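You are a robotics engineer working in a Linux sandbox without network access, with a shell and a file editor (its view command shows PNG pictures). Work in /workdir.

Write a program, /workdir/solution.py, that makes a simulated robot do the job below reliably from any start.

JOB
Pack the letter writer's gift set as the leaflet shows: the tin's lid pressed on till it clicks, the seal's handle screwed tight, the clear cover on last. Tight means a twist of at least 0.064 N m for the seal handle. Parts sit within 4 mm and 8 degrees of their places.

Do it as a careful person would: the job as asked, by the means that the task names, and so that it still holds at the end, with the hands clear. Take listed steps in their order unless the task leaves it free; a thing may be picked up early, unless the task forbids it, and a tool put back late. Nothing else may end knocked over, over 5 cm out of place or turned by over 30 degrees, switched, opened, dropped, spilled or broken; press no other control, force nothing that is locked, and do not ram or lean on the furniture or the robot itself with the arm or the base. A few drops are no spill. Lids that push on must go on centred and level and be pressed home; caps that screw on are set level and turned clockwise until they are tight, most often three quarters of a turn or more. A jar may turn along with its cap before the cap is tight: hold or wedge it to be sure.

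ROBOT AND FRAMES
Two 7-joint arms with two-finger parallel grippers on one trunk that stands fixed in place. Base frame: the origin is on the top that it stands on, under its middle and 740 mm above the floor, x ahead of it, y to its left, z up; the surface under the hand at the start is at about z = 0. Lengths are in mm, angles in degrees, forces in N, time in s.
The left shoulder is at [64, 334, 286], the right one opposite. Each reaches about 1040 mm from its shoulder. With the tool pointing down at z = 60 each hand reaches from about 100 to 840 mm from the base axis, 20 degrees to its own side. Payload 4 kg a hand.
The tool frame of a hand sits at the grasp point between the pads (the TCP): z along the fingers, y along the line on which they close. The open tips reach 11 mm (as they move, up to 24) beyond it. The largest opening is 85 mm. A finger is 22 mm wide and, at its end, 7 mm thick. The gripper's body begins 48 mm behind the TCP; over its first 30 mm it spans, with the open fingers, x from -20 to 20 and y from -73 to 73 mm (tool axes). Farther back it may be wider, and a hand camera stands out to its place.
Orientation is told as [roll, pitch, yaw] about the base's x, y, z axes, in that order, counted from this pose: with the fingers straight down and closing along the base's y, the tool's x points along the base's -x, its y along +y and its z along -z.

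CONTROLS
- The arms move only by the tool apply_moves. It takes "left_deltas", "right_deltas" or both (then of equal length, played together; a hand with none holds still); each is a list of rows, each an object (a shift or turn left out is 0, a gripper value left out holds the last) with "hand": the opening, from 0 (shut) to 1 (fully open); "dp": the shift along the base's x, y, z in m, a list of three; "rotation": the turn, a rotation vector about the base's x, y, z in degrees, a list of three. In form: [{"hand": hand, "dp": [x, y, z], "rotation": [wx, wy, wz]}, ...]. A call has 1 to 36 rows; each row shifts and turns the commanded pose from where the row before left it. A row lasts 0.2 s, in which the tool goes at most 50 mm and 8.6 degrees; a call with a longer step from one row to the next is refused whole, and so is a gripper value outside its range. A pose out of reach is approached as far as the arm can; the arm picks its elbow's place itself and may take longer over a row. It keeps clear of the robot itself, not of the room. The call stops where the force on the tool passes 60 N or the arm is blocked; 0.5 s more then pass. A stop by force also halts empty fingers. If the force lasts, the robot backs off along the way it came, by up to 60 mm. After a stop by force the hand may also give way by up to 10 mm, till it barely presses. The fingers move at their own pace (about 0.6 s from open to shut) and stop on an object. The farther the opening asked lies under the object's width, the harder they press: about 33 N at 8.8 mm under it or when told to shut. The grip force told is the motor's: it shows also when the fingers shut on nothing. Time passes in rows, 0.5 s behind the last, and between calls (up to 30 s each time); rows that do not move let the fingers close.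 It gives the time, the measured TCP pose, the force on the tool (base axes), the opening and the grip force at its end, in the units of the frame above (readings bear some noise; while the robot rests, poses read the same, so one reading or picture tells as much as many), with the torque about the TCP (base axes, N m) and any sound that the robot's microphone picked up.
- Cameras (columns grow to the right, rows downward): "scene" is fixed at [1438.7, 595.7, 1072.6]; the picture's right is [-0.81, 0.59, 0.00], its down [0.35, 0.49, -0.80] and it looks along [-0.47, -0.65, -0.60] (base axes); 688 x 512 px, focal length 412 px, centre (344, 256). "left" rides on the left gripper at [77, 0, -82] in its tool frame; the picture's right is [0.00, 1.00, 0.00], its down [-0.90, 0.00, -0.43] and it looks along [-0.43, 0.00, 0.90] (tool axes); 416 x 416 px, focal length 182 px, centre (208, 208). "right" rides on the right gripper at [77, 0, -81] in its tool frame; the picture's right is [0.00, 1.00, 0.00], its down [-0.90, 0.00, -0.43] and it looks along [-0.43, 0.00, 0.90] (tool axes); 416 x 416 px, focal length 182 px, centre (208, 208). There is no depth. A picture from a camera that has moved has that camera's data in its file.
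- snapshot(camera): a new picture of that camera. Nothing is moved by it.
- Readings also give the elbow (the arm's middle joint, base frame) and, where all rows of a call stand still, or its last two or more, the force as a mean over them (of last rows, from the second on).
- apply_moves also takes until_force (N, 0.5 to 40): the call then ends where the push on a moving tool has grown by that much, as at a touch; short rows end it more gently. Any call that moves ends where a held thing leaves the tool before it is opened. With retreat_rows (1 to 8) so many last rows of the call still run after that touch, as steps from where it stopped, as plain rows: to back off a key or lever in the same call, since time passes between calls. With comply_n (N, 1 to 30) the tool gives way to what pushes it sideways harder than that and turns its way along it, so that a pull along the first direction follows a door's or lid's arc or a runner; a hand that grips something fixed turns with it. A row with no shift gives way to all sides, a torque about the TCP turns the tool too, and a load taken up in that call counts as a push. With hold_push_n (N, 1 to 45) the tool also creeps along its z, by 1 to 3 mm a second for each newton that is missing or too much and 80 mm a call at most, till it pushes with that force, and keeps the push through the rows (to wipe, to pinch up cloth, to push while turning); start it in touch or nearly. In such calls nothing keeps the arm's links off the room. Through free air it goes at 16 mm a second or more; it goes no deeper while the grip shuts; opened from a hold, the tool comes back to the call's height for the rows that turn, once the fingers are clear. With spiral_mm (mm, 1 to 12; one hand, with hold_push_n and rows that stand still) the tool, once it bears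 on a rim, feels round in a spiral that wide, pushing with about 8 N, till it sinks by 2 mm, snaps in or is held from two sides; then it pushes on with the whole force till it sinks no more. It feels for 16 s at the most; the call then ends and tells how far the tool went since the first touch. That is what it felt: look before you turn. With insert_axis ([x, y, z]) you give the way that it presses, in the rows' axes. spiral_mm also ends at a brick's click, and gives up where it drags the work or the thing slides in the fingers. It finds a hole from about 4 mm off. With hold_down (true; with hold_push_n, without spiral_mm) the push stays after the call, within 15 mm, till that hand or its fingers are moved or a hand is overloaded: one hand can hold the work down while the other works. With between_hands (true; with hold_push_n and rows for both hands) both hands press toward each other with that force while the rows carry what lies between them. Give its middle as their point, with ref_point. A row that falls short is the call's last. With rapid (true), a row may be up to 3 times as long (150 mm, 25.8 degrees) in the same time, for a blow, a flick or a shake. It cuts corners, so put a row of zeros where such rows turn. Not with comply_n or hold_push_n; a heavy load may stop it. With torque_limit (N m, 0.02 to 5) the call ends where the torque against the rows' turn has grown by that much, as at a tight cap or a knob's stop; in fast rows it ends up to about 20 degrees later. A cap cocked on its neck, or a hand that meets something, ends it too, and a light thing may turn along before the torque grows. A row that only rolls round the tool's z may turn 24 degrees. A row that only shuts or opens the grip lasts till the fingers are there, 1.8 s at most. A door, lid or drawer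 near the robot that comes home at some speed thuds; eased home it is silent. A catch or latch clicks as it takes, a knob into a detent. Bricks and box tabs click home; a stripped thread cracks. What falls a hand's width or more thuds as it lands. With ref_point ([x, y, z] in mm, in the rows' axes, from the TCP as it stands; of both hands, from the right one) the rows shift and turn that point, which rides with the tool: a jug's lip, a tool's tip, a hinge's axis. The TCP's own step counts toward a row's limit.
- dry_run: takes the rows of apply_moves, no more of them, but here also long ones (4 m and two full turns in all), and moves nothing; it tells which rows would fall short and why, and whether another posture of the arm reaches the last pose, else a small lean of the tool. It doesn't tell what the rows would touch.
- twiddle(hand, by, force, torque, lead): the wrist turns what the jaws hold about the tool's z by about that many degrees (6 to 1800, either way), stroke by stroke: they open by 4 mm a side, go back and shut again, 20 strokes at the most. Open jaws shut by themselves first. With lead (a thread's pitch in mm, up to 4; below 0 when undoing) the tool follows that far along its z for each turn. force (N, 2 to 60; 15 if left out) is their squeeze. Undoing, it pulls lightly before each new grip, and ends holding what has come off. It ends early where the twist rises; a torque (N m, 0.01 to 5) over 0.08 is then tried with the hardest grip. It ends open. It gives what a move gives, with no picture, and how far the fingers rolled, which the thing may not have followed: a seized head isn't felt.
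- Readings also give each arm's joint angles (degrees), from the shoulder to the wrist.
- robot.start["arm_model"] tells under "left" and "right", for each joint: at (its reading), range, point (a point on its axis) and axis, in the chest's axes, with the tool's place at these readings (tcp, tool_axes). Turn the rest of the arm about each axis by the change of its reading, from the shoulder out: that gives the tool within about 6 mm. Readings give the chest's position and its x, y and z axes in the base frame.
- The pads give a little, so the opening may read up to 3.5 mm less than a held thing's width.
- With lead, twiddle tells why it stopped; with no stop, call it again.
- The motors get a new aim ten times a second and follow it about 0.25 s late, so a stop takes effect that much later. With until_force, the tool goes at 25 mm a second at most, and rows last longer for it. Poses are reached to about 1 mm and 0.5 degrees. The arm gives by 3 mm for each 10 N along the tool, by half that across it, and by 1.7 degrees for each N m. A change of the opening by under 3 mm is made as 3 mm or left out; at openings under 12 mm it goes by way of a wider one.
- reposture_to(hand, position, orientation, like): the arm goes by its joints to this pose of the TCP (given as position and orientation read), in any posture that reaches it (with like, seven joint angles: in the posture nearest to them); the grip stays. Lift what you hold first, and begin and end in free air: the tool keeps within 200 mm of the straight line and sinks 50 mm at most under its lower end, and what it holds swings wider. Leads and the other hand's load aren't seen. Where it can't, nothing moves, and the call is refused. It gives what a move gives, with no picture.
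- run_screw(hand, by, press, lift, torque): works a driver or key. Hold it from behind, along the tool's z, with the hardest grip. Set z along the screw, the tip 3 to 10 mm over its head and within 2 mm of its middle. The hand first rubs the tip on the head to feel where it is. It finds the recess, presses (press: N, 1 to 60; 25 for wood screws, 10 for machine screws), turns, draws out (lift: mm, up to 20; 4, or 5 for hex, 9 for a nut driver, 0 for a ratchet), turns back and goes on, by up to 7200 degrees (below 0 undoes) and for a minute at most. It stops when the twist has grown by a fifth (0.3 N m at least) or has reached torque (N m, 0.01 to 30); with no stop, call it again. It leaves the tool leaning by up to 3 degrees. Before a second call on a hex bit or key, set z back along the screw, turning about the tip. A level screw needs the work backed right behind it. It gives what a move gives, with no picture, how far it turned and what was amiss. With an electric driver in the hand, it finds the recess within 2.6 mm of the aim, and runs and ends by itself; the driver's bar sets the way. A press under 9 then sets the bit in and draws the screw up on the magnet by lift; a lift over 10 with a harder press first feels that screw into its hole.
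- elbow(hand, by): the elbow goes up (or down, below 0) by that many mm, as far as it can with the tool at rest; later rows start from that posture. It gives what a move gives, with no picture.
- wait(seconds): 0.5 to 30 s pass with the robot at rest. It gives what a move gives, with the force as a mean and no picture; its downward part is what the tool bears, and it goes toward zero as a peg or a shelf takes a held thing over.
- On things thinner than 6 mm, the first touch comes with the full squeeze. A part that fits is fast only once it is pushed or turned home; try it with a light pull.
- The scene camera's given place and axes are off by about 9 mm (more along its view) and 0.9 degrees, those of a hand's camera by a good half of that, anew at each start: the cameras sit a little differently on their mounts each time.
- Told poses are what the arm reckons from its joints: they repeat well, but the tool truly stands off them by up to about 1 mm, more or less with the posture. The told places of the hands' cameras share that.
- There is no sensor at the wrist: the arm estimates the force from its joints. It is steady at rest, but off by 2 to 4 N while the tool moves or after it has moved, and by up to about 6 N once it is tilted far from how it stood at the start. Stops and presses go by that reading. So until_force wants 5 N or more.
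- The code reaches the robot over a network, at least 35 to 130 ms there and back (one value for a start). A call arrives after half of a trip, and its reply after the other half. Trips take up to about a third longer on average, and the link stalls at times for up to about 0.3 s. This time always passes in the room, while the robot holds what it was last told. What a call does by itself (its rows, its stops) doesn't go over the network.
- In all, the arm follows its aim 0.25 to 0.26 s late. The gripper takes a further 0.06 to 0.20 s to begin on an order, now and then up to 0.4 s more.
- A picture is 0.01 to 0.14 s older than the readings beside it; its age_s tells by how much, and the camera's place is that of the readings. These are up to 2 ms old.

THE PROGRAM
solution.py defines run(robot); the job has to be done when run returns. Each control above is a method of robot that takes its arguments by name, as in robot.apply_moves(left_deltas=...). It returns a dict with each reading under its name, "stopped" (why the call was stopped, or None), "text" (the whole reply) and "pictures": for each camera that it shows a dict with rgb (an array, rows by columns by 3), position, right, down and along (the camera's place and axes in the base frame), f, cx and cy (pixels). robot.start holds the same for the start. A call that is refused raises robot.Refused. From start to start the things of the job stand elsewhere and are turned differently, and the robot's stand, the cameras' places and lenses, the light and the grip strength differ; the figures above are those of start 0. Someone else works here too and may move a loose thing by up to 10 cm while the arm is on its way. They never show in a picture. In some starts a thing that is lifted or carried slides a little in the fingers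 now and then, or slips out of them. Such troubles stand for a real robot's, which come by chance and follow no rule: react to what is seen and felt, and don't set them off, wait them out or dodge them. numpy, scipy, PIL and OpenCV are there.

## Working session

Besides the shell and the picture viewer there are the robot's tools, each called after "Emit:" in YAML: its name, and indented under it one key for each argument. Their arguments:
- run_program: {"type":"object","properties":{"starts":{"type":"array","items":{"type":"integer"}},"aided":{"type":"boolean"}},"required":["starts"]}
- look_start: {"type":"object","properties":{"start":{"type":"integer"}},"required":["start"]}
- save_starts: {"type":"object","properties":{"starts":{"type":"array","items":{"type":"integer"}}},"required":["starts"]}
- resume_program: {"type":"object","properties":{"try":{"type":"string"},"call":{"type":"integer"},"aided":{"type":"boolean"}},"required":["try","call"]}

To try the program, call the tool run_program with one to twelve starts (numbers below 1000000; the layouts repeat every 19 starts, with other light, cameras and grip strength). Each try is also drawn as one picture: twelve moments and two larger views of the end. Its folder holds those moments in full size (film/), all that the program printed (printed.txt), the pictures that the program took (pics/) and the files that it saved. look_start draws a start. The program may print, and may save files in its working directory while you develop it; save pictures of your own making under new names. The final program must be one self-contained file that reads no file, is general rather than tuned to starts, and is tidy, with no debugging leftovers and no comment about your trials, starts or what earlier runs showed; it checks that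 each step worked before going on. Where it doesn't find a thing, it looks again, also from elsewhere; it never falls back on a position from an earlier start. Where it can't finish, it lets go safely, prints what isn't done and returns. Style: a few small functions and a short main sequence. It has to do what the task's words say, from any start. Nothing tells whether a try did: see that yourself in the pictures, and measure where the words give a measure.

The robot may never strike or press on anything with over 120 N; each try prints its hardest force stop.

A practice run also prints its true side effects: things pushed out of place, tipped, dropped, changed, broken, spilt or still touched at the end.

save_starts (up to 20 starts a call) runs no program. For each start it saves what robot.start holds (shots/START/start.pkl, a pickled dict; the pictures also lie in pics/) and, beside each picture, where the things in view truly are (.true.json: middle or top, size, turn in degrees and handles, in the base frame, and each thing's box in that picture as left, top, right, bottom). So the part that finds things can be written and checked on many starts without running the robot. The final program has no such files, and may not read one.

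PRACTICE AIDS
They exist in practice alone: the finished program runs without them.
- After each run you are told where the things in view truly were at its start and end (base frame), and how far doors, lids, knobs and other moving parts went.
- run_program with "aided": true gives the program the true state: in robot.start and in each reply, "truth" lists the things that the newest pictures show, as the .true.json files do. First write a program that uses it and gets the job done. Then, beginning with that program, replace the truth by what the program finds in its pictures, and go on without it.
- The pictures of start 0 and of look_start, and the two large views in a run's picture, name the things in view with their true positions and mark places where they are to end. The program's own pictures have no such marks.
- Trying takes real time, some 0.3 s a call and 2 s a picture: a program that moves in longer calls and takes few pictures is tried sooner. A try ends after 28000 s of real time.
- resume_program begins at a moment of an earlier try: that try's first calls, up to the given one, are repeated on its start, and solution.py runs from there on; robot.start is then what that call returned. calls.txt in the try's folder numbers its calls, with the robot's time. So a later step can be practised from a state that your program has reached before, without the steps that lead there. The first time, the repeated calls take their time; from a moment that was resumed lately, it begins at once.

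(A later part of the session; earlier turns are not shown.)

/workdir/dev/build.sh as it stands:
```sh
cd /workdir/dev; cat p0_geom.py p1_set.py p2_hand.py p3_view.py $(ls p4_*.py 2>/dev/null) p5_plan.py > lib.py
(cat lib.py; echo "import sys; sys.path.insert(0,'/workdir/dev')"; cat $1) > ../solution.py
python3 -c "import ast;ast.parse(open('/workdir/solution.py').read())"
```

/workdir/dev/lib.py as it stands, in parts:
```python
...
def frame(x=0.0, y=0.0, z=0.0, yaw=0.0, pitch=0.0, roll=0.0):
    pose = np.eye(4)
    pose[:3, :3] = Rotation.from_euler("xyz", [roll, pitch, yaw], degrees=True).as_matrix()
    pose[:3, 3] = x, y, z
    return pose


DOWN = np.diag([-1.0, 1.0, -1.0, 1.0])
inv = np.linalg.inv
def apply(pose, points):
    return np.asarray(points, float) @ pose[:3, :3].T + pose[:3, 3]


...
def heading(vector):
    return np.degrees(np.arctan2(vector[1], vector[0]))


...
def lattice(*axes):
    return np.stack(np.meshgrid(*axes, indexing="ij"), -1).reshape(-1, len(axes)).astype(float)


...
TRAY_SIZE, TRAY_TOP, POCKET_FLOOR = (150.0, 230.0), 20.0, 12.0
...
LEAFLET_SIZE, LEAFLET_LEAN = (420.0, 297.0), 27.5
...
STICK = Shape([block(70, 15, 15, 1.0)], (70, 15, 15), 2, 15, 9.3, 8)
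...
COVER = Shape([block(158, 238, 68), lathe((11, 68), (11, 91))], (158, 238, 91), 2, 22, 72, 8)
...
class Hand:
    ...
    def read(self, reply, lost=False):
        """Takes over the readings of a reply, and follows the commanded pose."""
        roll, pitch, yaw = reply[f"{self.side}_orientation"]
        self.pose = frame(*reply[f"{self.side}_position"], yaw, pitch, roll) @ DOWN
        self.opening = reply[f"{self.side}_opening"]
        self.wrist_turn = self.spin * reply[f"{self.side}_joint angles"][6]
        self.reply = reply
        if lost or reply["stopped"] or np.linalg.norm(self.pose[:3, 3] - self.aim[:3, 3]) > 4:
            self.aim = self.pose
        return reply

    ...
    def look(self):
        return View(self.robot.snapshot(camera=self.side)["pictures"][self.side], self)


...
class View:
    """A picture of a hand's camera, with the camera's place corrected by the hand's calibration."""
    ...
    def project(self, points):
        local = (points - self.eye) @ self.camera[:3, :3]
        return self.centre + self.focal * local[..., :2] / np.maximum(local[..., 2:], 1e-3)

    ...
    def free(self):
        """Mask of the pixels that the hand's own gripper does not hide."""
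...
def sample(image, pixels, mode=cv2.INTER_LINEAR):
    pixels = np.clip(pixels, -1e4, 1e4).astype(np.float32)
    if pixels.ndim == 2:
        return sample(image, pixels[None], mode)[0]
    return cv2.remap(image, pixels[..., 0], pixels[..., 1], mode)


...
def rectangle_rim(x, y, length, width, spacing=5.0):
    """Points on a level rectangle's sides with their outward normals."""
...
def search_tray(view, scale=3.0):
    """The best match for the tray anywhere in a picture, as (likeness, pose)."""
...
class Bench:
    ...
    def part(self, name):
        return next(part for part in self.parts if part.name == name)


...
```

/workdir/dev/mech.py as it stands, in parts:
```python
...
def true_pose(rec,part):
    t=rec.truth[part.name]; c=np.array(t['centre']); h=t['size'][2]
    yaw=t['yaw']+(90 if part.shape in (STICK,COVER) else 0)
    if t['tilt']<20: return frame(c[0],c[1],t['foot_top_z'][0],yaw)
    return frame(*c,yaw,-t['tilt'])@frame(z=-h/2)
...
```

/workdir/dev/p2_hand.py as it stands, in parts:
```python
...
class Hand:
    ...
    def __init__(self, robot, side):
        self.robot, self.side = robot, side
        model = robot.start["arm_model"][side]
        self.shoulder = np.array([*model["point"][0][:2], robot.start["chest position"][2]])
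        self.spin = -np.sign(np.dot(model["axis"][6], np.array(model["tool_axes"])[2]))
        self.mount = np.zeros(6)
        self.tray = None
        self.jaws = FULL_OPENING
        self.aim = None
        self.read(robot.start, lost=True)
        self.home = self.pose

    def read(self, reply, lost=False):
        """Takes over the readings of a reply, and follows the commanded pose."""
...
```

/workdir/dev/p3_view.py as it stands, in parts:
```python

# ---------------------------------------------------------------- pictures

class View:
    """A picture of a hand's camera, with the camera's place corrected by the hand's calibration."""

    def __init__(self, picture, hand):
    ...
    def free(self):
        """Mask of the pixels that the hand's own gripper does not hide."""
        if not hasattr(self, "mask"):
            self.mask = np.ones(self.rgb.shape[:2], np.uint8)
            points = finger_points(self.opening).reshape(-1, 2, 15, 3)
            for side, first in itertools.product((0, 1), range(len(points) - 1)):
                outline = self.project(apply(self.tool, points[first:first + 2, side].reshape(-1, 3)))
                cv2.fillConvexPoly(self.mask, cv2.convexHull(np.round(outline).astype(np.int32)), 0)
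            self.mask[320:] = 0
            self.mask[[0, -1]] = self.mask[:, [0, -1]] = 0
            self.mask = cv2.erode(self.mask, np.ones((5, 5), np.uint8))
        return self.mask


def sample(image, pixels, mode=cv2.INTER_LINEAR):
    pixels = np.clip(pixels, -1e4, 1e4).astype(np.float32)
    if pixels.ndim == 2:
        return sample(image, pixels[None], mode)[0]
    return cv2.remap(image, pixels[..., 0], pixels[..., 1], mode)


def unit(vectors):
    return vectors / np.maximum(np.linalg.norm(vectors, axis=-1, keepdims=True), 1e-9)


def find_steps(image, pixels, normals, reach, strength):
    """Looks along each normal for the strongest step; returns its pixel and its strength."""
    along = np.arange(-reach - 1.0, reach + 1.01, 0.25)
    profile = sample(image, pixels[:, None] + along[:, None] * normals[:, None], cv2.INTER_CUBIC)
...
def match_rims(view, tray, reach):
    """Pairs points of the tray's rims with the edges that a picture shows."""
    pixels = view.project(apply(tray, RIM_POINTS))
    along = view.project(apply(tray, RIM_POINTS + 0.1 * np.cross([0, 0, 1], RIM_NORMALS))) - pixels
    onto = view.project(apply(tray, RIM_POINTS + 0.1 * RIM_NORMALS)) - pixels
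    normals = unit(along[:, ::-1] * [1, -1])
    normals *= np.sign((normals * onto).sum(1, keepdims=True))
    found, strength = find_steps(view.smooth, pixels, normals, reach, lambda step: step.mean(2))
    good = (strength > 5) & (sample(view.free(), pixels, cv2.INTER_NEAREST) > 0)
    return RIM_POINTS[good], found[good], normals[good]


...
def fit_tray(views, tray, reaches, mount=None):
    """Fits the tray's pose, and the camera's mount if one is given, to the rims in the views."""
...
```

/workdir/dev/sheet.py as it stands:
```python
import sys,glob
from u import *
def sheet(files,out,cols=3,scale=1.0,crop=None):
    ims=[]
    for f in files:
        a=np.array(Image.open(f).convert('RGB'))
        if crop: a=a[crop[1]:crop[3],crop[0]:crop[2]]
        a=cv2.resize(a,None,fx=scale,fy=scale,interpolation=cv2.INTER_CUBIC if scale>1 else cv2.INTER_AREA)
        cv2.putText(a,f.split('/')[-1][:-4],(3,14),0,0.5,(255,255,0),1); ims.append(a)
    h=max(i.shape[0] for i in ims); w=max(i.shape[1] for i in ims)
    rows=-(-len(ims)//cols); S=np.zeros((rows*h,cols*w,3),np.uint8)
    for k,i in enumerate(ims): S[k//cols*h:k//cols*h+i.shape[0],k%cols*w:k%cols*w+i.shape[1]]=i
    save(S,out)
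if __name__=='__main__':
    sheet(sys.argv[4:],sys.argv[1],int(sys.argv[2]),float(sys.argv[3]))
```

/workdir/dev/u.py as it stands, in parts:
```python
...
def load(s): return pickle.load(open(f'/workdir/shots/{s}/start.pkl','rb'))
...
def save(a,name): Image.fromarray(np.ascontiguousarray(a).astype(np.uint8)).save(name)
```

View /workdir/pics/a.png

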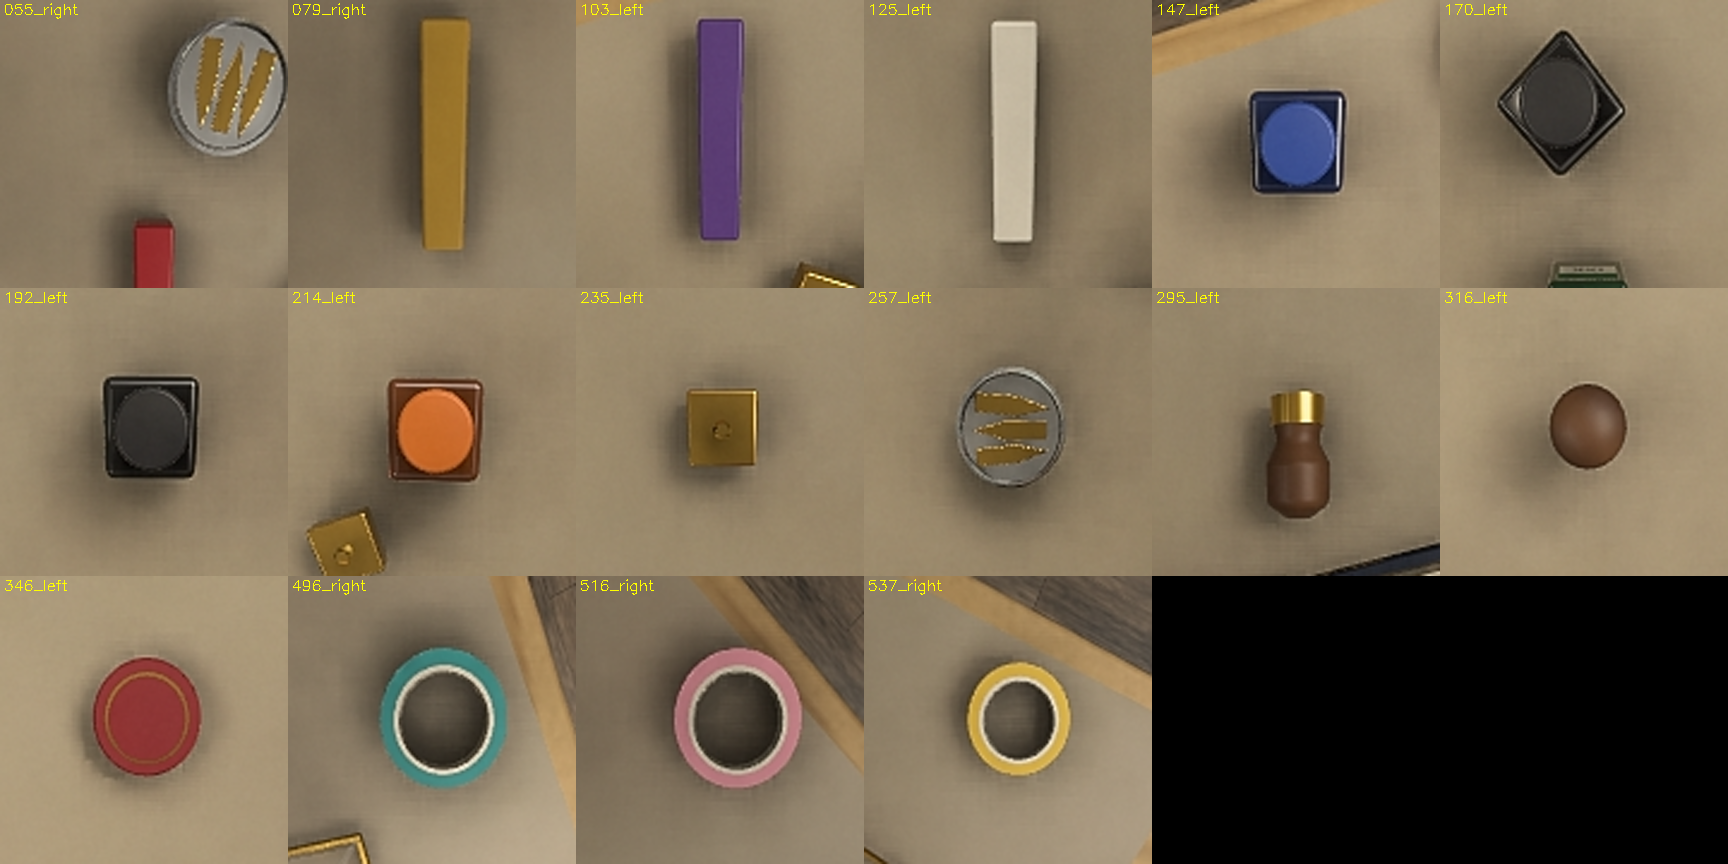

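View /workdir/pics/b.png

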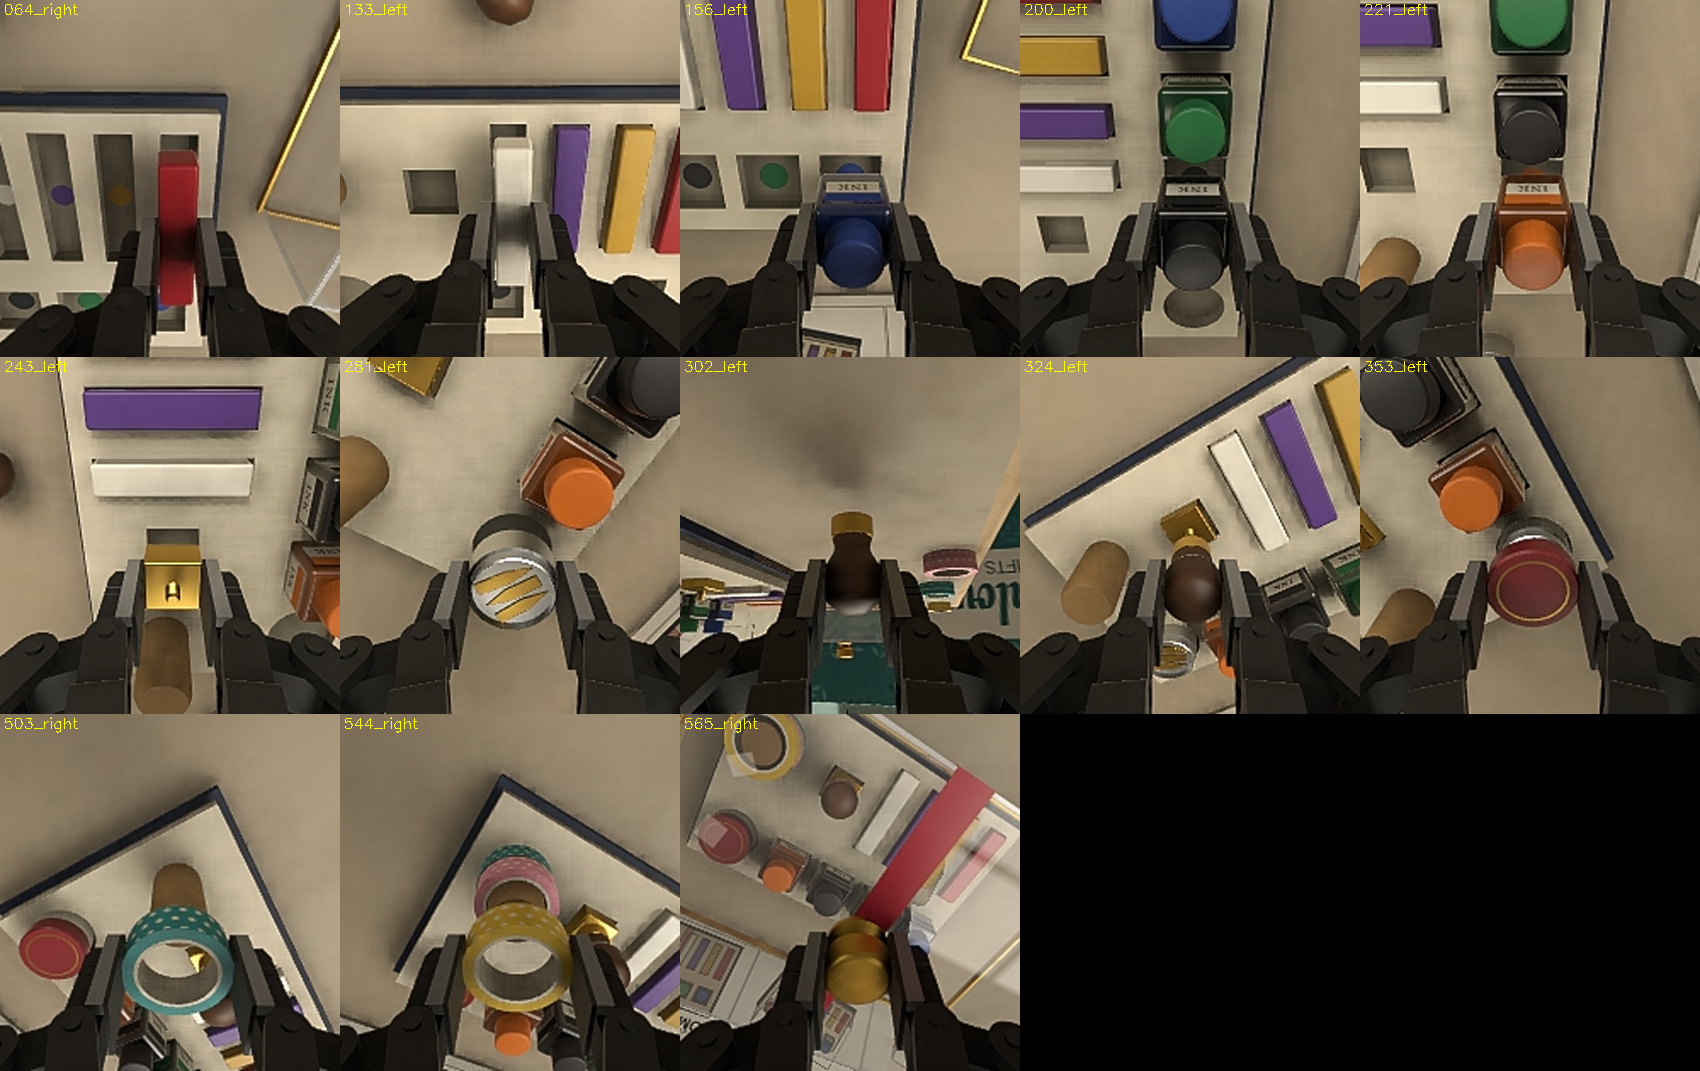

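```bash
cd /workdir/dev; grep -n trayfit ../runs/008_start0/log.txt | tr '\n' ';' | cut -c1-900; grep CAL ../runs/008_start0/log.txt; python3 - <<'E'
import glob,pickle
from sheet import sheet
f=sorted(x for x in glob.glob('/workdir/runs/008_start0/pics/*.png') if '/000_' not in x)
g=[f'/workdir/shots/{s}/pics/000_right.png' for s in (1,4,9,15)]
sheet([f[i] for i in range(8)]+g,'/workdir/pics/a.png',4,1.0,(0,0,416,400))
E
```

```text
61:   trayfit 252 [0.18 0.02] -0.04;89:   trayfit 230 [-0.25 -0.08] 0.01;118:   trayfit 189 [-0.07  1.5 ] 0.02;146:   trayfit 173 [0.02 1.54] 0.08;174:   trayfit 288 [0.13 1.3 ] 0.09;202:   trayfit 189 [0.03 0.98] 0.16;230:   trayfit 251 [-0.12  1.27] 0.13;258:   trayfit 189 [-0.12  1.55] 0.14;286:   trayfit 145 [-0.05  1.46] 0.12;335:   trayfit 135 [0.26 1.25] 0.1;389:   trayfit 197 [0.81 1.51] 0.02;426:   trayfit 108 [0.32 1.82] -0.56;472:   trayfit 80 [0.46 1.68] -0.37;518:   trayfit 69 [0.55 1.38] -0.28;564:   trayfit 70 [-0.28  1.31] -0.27;612:   trayfit 92 [1.29 1.57] -0.48;640:   trayfit 91 [1.19 1.35] -0.44;668:   trayfit 156 [1.27 1.76] -0.59;696:   trayfit 206 [0.99 1.21] -0.53;
CAL left [-1.17  2.08 -6.77  0.41  0.03 -0.11] [420.84   0.87] 0.05 1437
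CAL right [-2.62 -5.28  0.74 -0.37 -0.16 -0.22] [ 4.2089e+02 -2.1000e-01] -0.05 1538
```

View /workdir/pics/a.png

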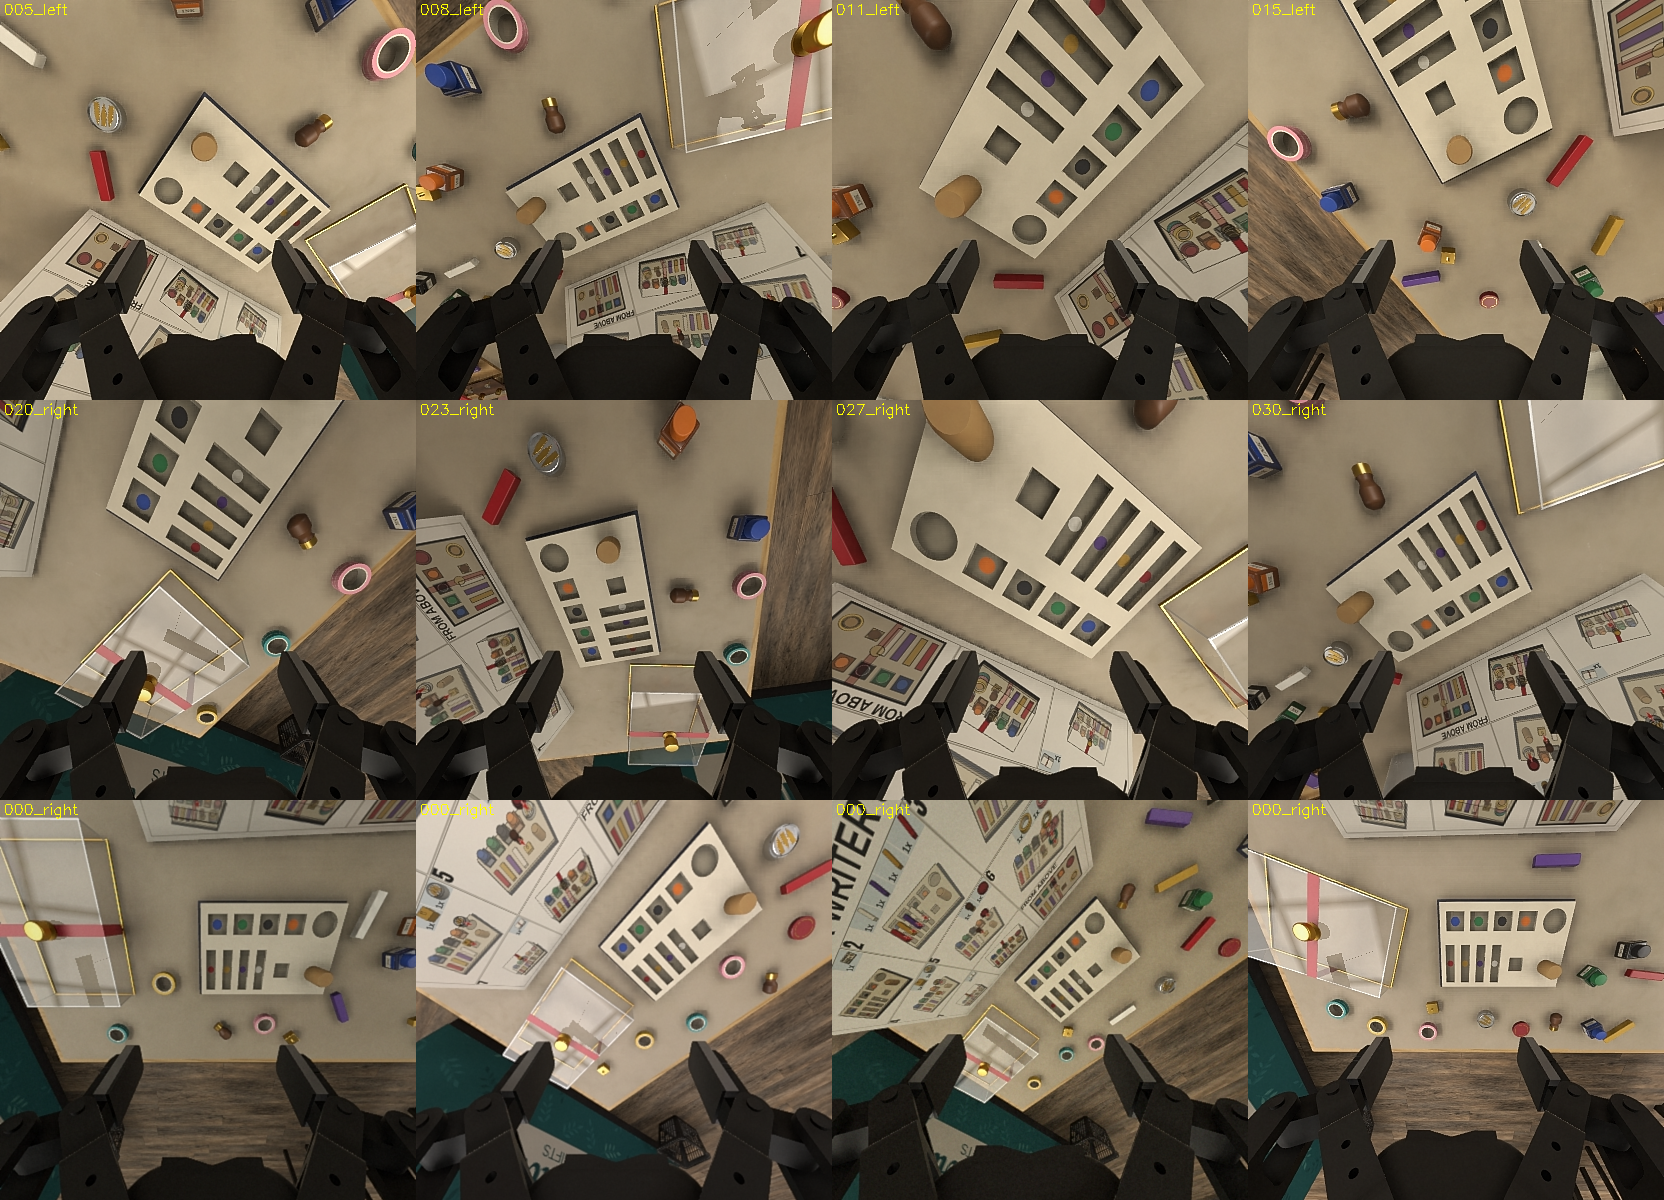

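```bash
cd /workdir/dev; cat > data.py <<'E'
import glob,pickle,types
from lib import *
from PIL import Image
import u
class H: pass
def mkhand(side,rep,mount):
    h=H(); r,p,y=rep[side+'_orientation']; h.pose=frame(*rep[side+'_position'],y,p,r)@DOWN; h.opening=rep[side+'_opening']; h.mount=np.array(mount,float); h.side=side; h.white=None; return h
def cals(run):
    out={}
    for l in open(f'{run}/log.txt'):
        if l.startswith('CAL'):
            w=l.replace('[',' ').replace(']',' ').split(); n=[float(x) for x in w[2:]]
            out[w[1]]=(np.array(n[:6]),frame(n[6],n[7],0,n[8]))
    return out
def load_run(run,pick=lambda m:True):
    run=glob.glob(f'/workdir/runs/{run}*')[0]
    f=sorted((x for x in glob.glob(run+'/pics/*.png') if '/000_' not in x),key=lambda x:int(x.split('/')[-1].split('_')[0])); meta=pickle.load(open(run+'/meta.pkl','rb')); c=cals(run); V=[]
    for k,(x,m) in enumerate(zip(f,meta)):
        if not pick(m): continue
        v=View(dict(m['pic'],rgb=np.array(Image.open(x).convert('RGB'))),mkhand(m['side'],m['rep'],c[m['side']][0])); v.meta=m; v.file=x; v.k=k; v.tray=c[m['side']][1]; V.append(v)
    return V
def start_views(s):
    st=u.load(s); return [View(st['pictures'][k],mkhand(k,st,np.zeros(6))) for k in ('left','right')]
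def tpose(t,part):
    c=np.array(t['centre']); h=t['size'][2]; yaw=t['yaw']+(90 if part.shape in (STICK,COVER) else 0)
    if t['tilt']<20: return frame(c[0],c[1],t['foot_top_z'][0],yaw)
    return frame(*c,yaw,-t['tilt'])@frame(z=-h/2)
def tile(ims,out,cols,scale=1,labels=None):
    ims=[cv2.resize(np.clip(i,0,255).astype(np.uint8),None,fx=scale,fy=scale,interpolation=cv2.INTER_CUBIC if scale>1 else cv2.INTER_AREA) for i in ims]
    h=max(i.shape[0] for i in ims); w=max(i.shape[1] for i in ims); S=np.zeros((-(-len(ims)//cols)*h,cols*w,3),np.uint8)
    for k,i in enumerate(ims):
        if i.ndim==2: i=np.dstack([i]*3)
        i=np.ascontiguousarray(i)
        if labels: cv2.putText(i,str(labels[k]),(2,12),0,0.42,(255,255,0),1)
        S[k//cols*h:k//cols*h+i.shape[0],k%cols*w:k%cols*w+i.shape[1]]=i
    Image.fromarray(S).save('/workdir/pics/'+out)
E
python3 - <<'E'
from data import *
ims=[]
def show(v,tray):
    pts=apply(tray,np.c_[rectangle_rim(0,0,200,280)[:,:2],np.zeros(len(rectangle_rim(0,0,200,280)))])
    px=v.project(pts); ok=sample(v.free(),px,cv2.INTER_NEAREST)>0
    L=np.log(v.smooth+6); w=np.median(sample(L,px)[ok],0); L=L-w
    print(np.exp(w).round(0)-6,end=' ')
    a=L[...,0]-L[...,1]; b=L[...,2]-L[...,1]
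    ims.append(np.dstack([128+a*600,128+0*a,128+b*600])[:300])
V=load_run('008',lambda m:m['tag'] in('cal','survey'))
for i in (0,1,5,7,9,10): show(V[i],V[i].tray)
for s in (1,4,9,15,2,7):
    v=start_views(s)[1]; show(v,search_tray(v)[1])
tile(ims,'a.png',4,1)
E
```

```text
[164. 147. 116.] [137. 120.  94.] [136. 122.  99.] [136. 121.  98.] [133. 117.  95.] [149. 132. 106.] [124. 112.  92.] [166. 148. 125.] [144. 129. 102.] [160. 144. 119.] [169. 155. 132.] [137. 126. 107.] 
```

View /workdir/pics/a.png

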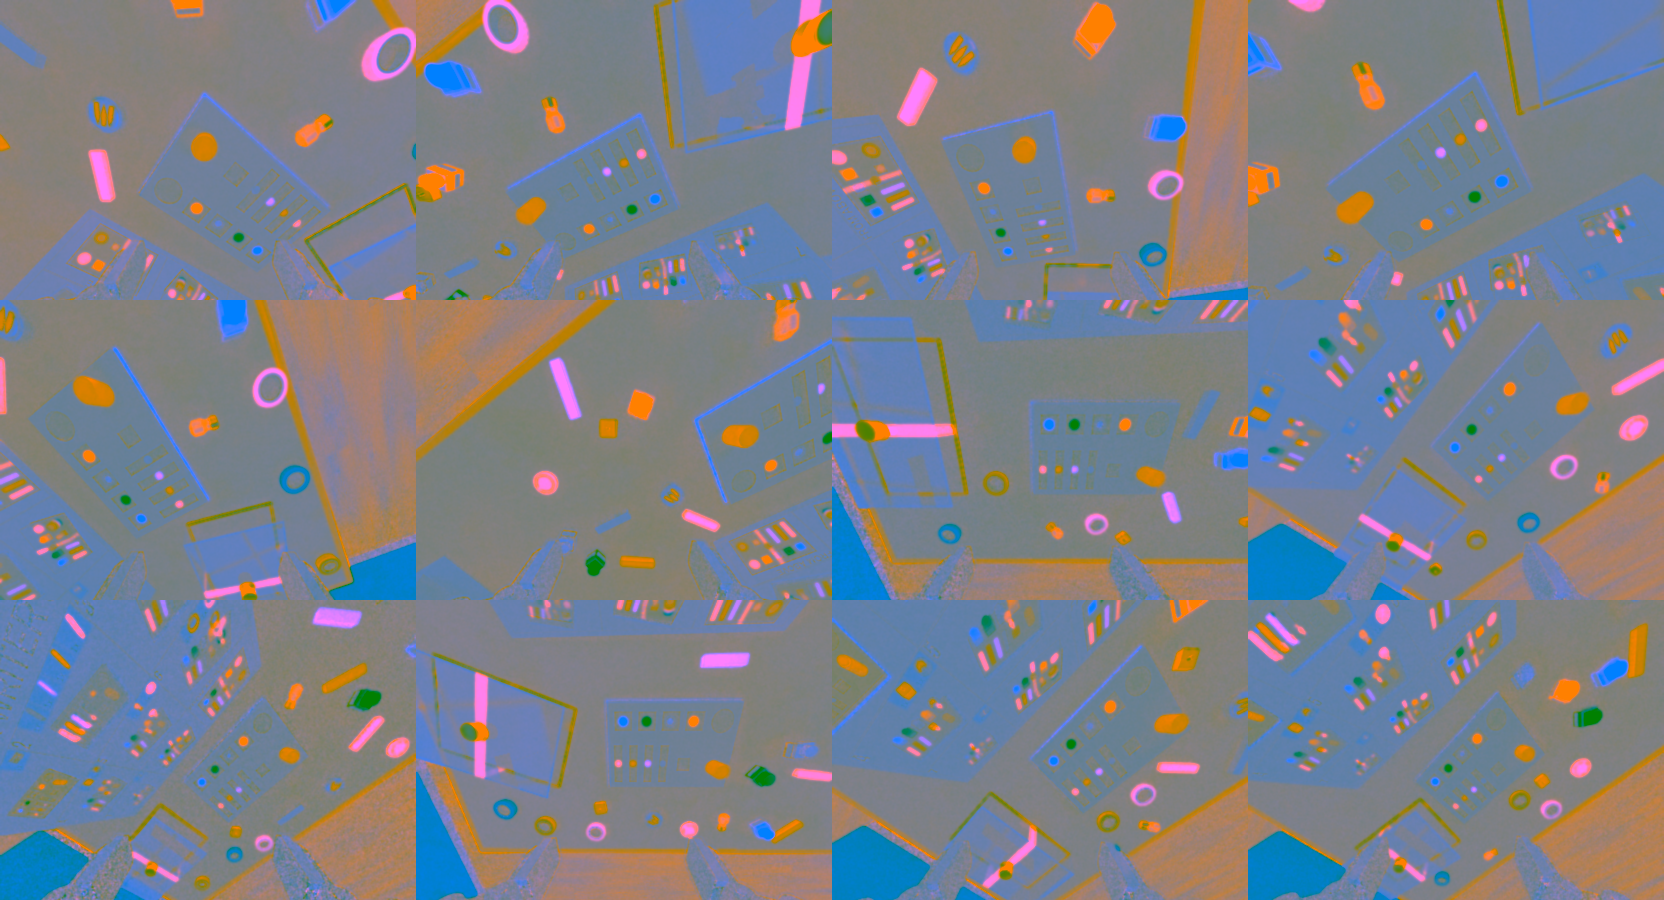

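```bash
cd /workdir/dev; python3 - <<'E'
s=open('p3_view.py').read()
s=s.replace('''        return self.mask

''','''        return self.mask

    def shows(self, pixels):
        return sample(self.free(), pixels, cv2.INTER_NEAREST) > 0

    def hsv(self):
        """Hue, saturation and value, evened out so that the table has its standard colour everywhere."""
        if not hasattr(self, "evened"):
            ratio = (self.smooth + 4) / (self.hand.table_colour + 4)
            cast = np.ptp(ratio, axis=2) / ratio.mean(2)
            is_table = (np.exp(-(cast / 0.05) ** 2) * (ratio.mean(2) > 0.5) * self.free()).astype(np.float32)
            near = cv2.GaussianBlur(np.dstack([ratio * is_table[..., None], is_table]).astype(np.float32), (0, 0), 22)
            ratio /= (near[..., :3] + 0.02) / (near[..., 3:] + 0.02)
            self.evened = cv2.cvtColor((ratio * TABLE_COLOUR).astype(np.float32), cv2.COLOR_RGB2HSV)
        return self.evened

''')
s=s.replace('''# ---------------------------------------------------------------- pictures
''','''# ---------------------------------------------------------------- pictures

TABLE_COLOUR = np.array([1.0, 0.89, 0.72])

''')
s=s.replace("good = (strength > 5) & (sample(view.free(), pixels, cv2.INTER_NEAREST) > 0)","good = (strength > 5) & view.shows(pixels)")
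s+='''

def table_colour(views, tray):
    """The colour that a camera gives to the table round the tray."""
    rim = rectangle_rim(0, 0, TRAY_SIZE[0] + 70, TRAY_SIZE[1] + 70)[:, :2]
    pixels = [view.project(apply(tray, np.c_[rim, np.zeros(len(rim))])) for view in views]
    colours = np.vstack([sample(view.smooth, spots)[view.shows(spots)] for view, spots in zip(views, pixels)])
    brightness = colours.mean(1, keepdims=True)
    return np.median(colours / brightness, axis=0) * np.median(brightness)


def find_leaflet(views, tray):
    """The leaflet's pose: paper, which is paler than the table, within its edges and none beyond them."""
    width, height = LEAFLET_SIZE
    along, up = np.linspace(-0.48, 0.48, 30) * width, np.linspace(0.03, 0.6, 12) * height
    inside = np.vstack([lattice([0], along, [5]), lattice([0], (5 - width / 2, width / 2 - 5), up)])
    outside = np.vstack([lattice([5], along, [-5]), lattice([0], (-5 - width / 2, width / 2 + 5), up)])
    best = np.array([-140.0, -30.0, 0.0])
    for steps in ((8, 8, 2.5), (2, 2, 0.7)):
        trials = best + lattice(*[np.arange(-8, 9)] * 3) * steps
        poses = [tray @ frame(x, y, 0, yaw, -LEAFLET_LEAN) for x, y, yaw in trials]
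        inner, outer = (np.array([apply(pose, points) for pose in poses]) for points in (inside, outside))
        score = np.zeros(len(poses))
        for view in views:
            pale = np.clip((0.26 - view.hsv()[..., 1]) / 0.06, 0, 1)
            a, b = view.project(inner), view.project(outer)
            score += ((sample(pale, a) - sample(pale, b)) * view.shows(a) * view.shows(b)).sum(1)
        best = trials[score.argmax()]
    return poses[score.argmax()]
'''
open('p3_view.py','w').write(s)
s=open('p2_hand.py').read()
s=s.replace("        self.tray = None\n","        self.tray = self.table_colour = None\n")
open('p2_hand.py','w').write(s)
s=open('data.py').read()
s=s.replace("v.tray=c[m['side']][1]; V.append(v)\n","v.tray=c[m['side']][1]; V.append(v)\n    for side in c:\n        W=[View(dict(m['pic'],rgb=np.array(Image.open(x).convert('RGB'))),mkhand(side,m['rep'],c[side][0])) for x,m in zip(f,meta) if m['tag']=='cal' and m['side']==side]\n        col=table_colour(W,c[side][1])\n        for v in V:\n            if v.hand.side==side: v.hand.table_colour=col\n")
open('data.py','w').write(s)
E
sh build.sh mech.py; python3 - <<'E'
from data import *
import time
ims=[]
def draw(v,L):
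    im=v.rgb.copy(); w,h=LEAFLET_SIZE
    P=np.array([[0,-w/2,0],[0,w/2,0],[0,w/2,h],[0,-w/2,h],[0,-w/2,0]])
    for a,b in zip(P,P[1:]):
        for p in v.project(apply(L,np.linspace(a,b,40))): 
            if np.abs(p).max()<2000: cv2.circle(im,tuple(int(round(q)) for q in p),1,(255,0,0),-1)
    ims.append(im[:300])
V=load_run('008',lambda m:m['tag'] in('cal','survey'))
t=time.time(); L=find_leaflet(V,V[0].tray); print(time.time()-t,(inv(V[0].tray)@L)[:2,3],heading((inv(V[0].tray)@L)[:,0]))
for i in (0,5,7,10): draw(V[i],L)
for s in range(19):
    v=start_views(s)[1]; T=fit_tray([v],search_tray(v)[1],(5,3,2))[0]; v.hand.table_colour=table_colour([v],T)
    L=find_leaflet([v],T); print(s,(inv(T)@L)[:2,3].round(),heading((inv(T)@L)[:,0]).round(1),end='; ')
    if s in (1,4,9,15,2,7,13,11): draw(v,L)
tile(ims,'a.png',4,1)
E
```

```text
1.4068670272827148 [-146.  -46.] 1.4000000000000004
0 [-146.  -46.] 1.1; 1 [-162.   18.] 1.8; 2 [-126.  -30.] -2.5; 3 [-152.  -12.] 3.6; 4 [-138.  -88.] 1.1; 5 [-164.  -10.] 3.2; 6 [-118.  -68.] -6.4; 7 [-138.  -20.] -5.7; 8 [-152.  -42.] -1.8; 9 [-112.  -66.] 2.5; 10 [-154.    8.] -0.7; 11 [-114.  -44.] -1.8; 12 [-154.   50.] -4.3; 13 [-140.  -20.] 2.5; 14 [-140.    8.] 2.5; 15 [-164.  -50.] 0.7; 16 [-144.  -54.] -2.9; 17 [-156.  -14.] 5.0; 18 [-134.   10.] 5.7; 
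```

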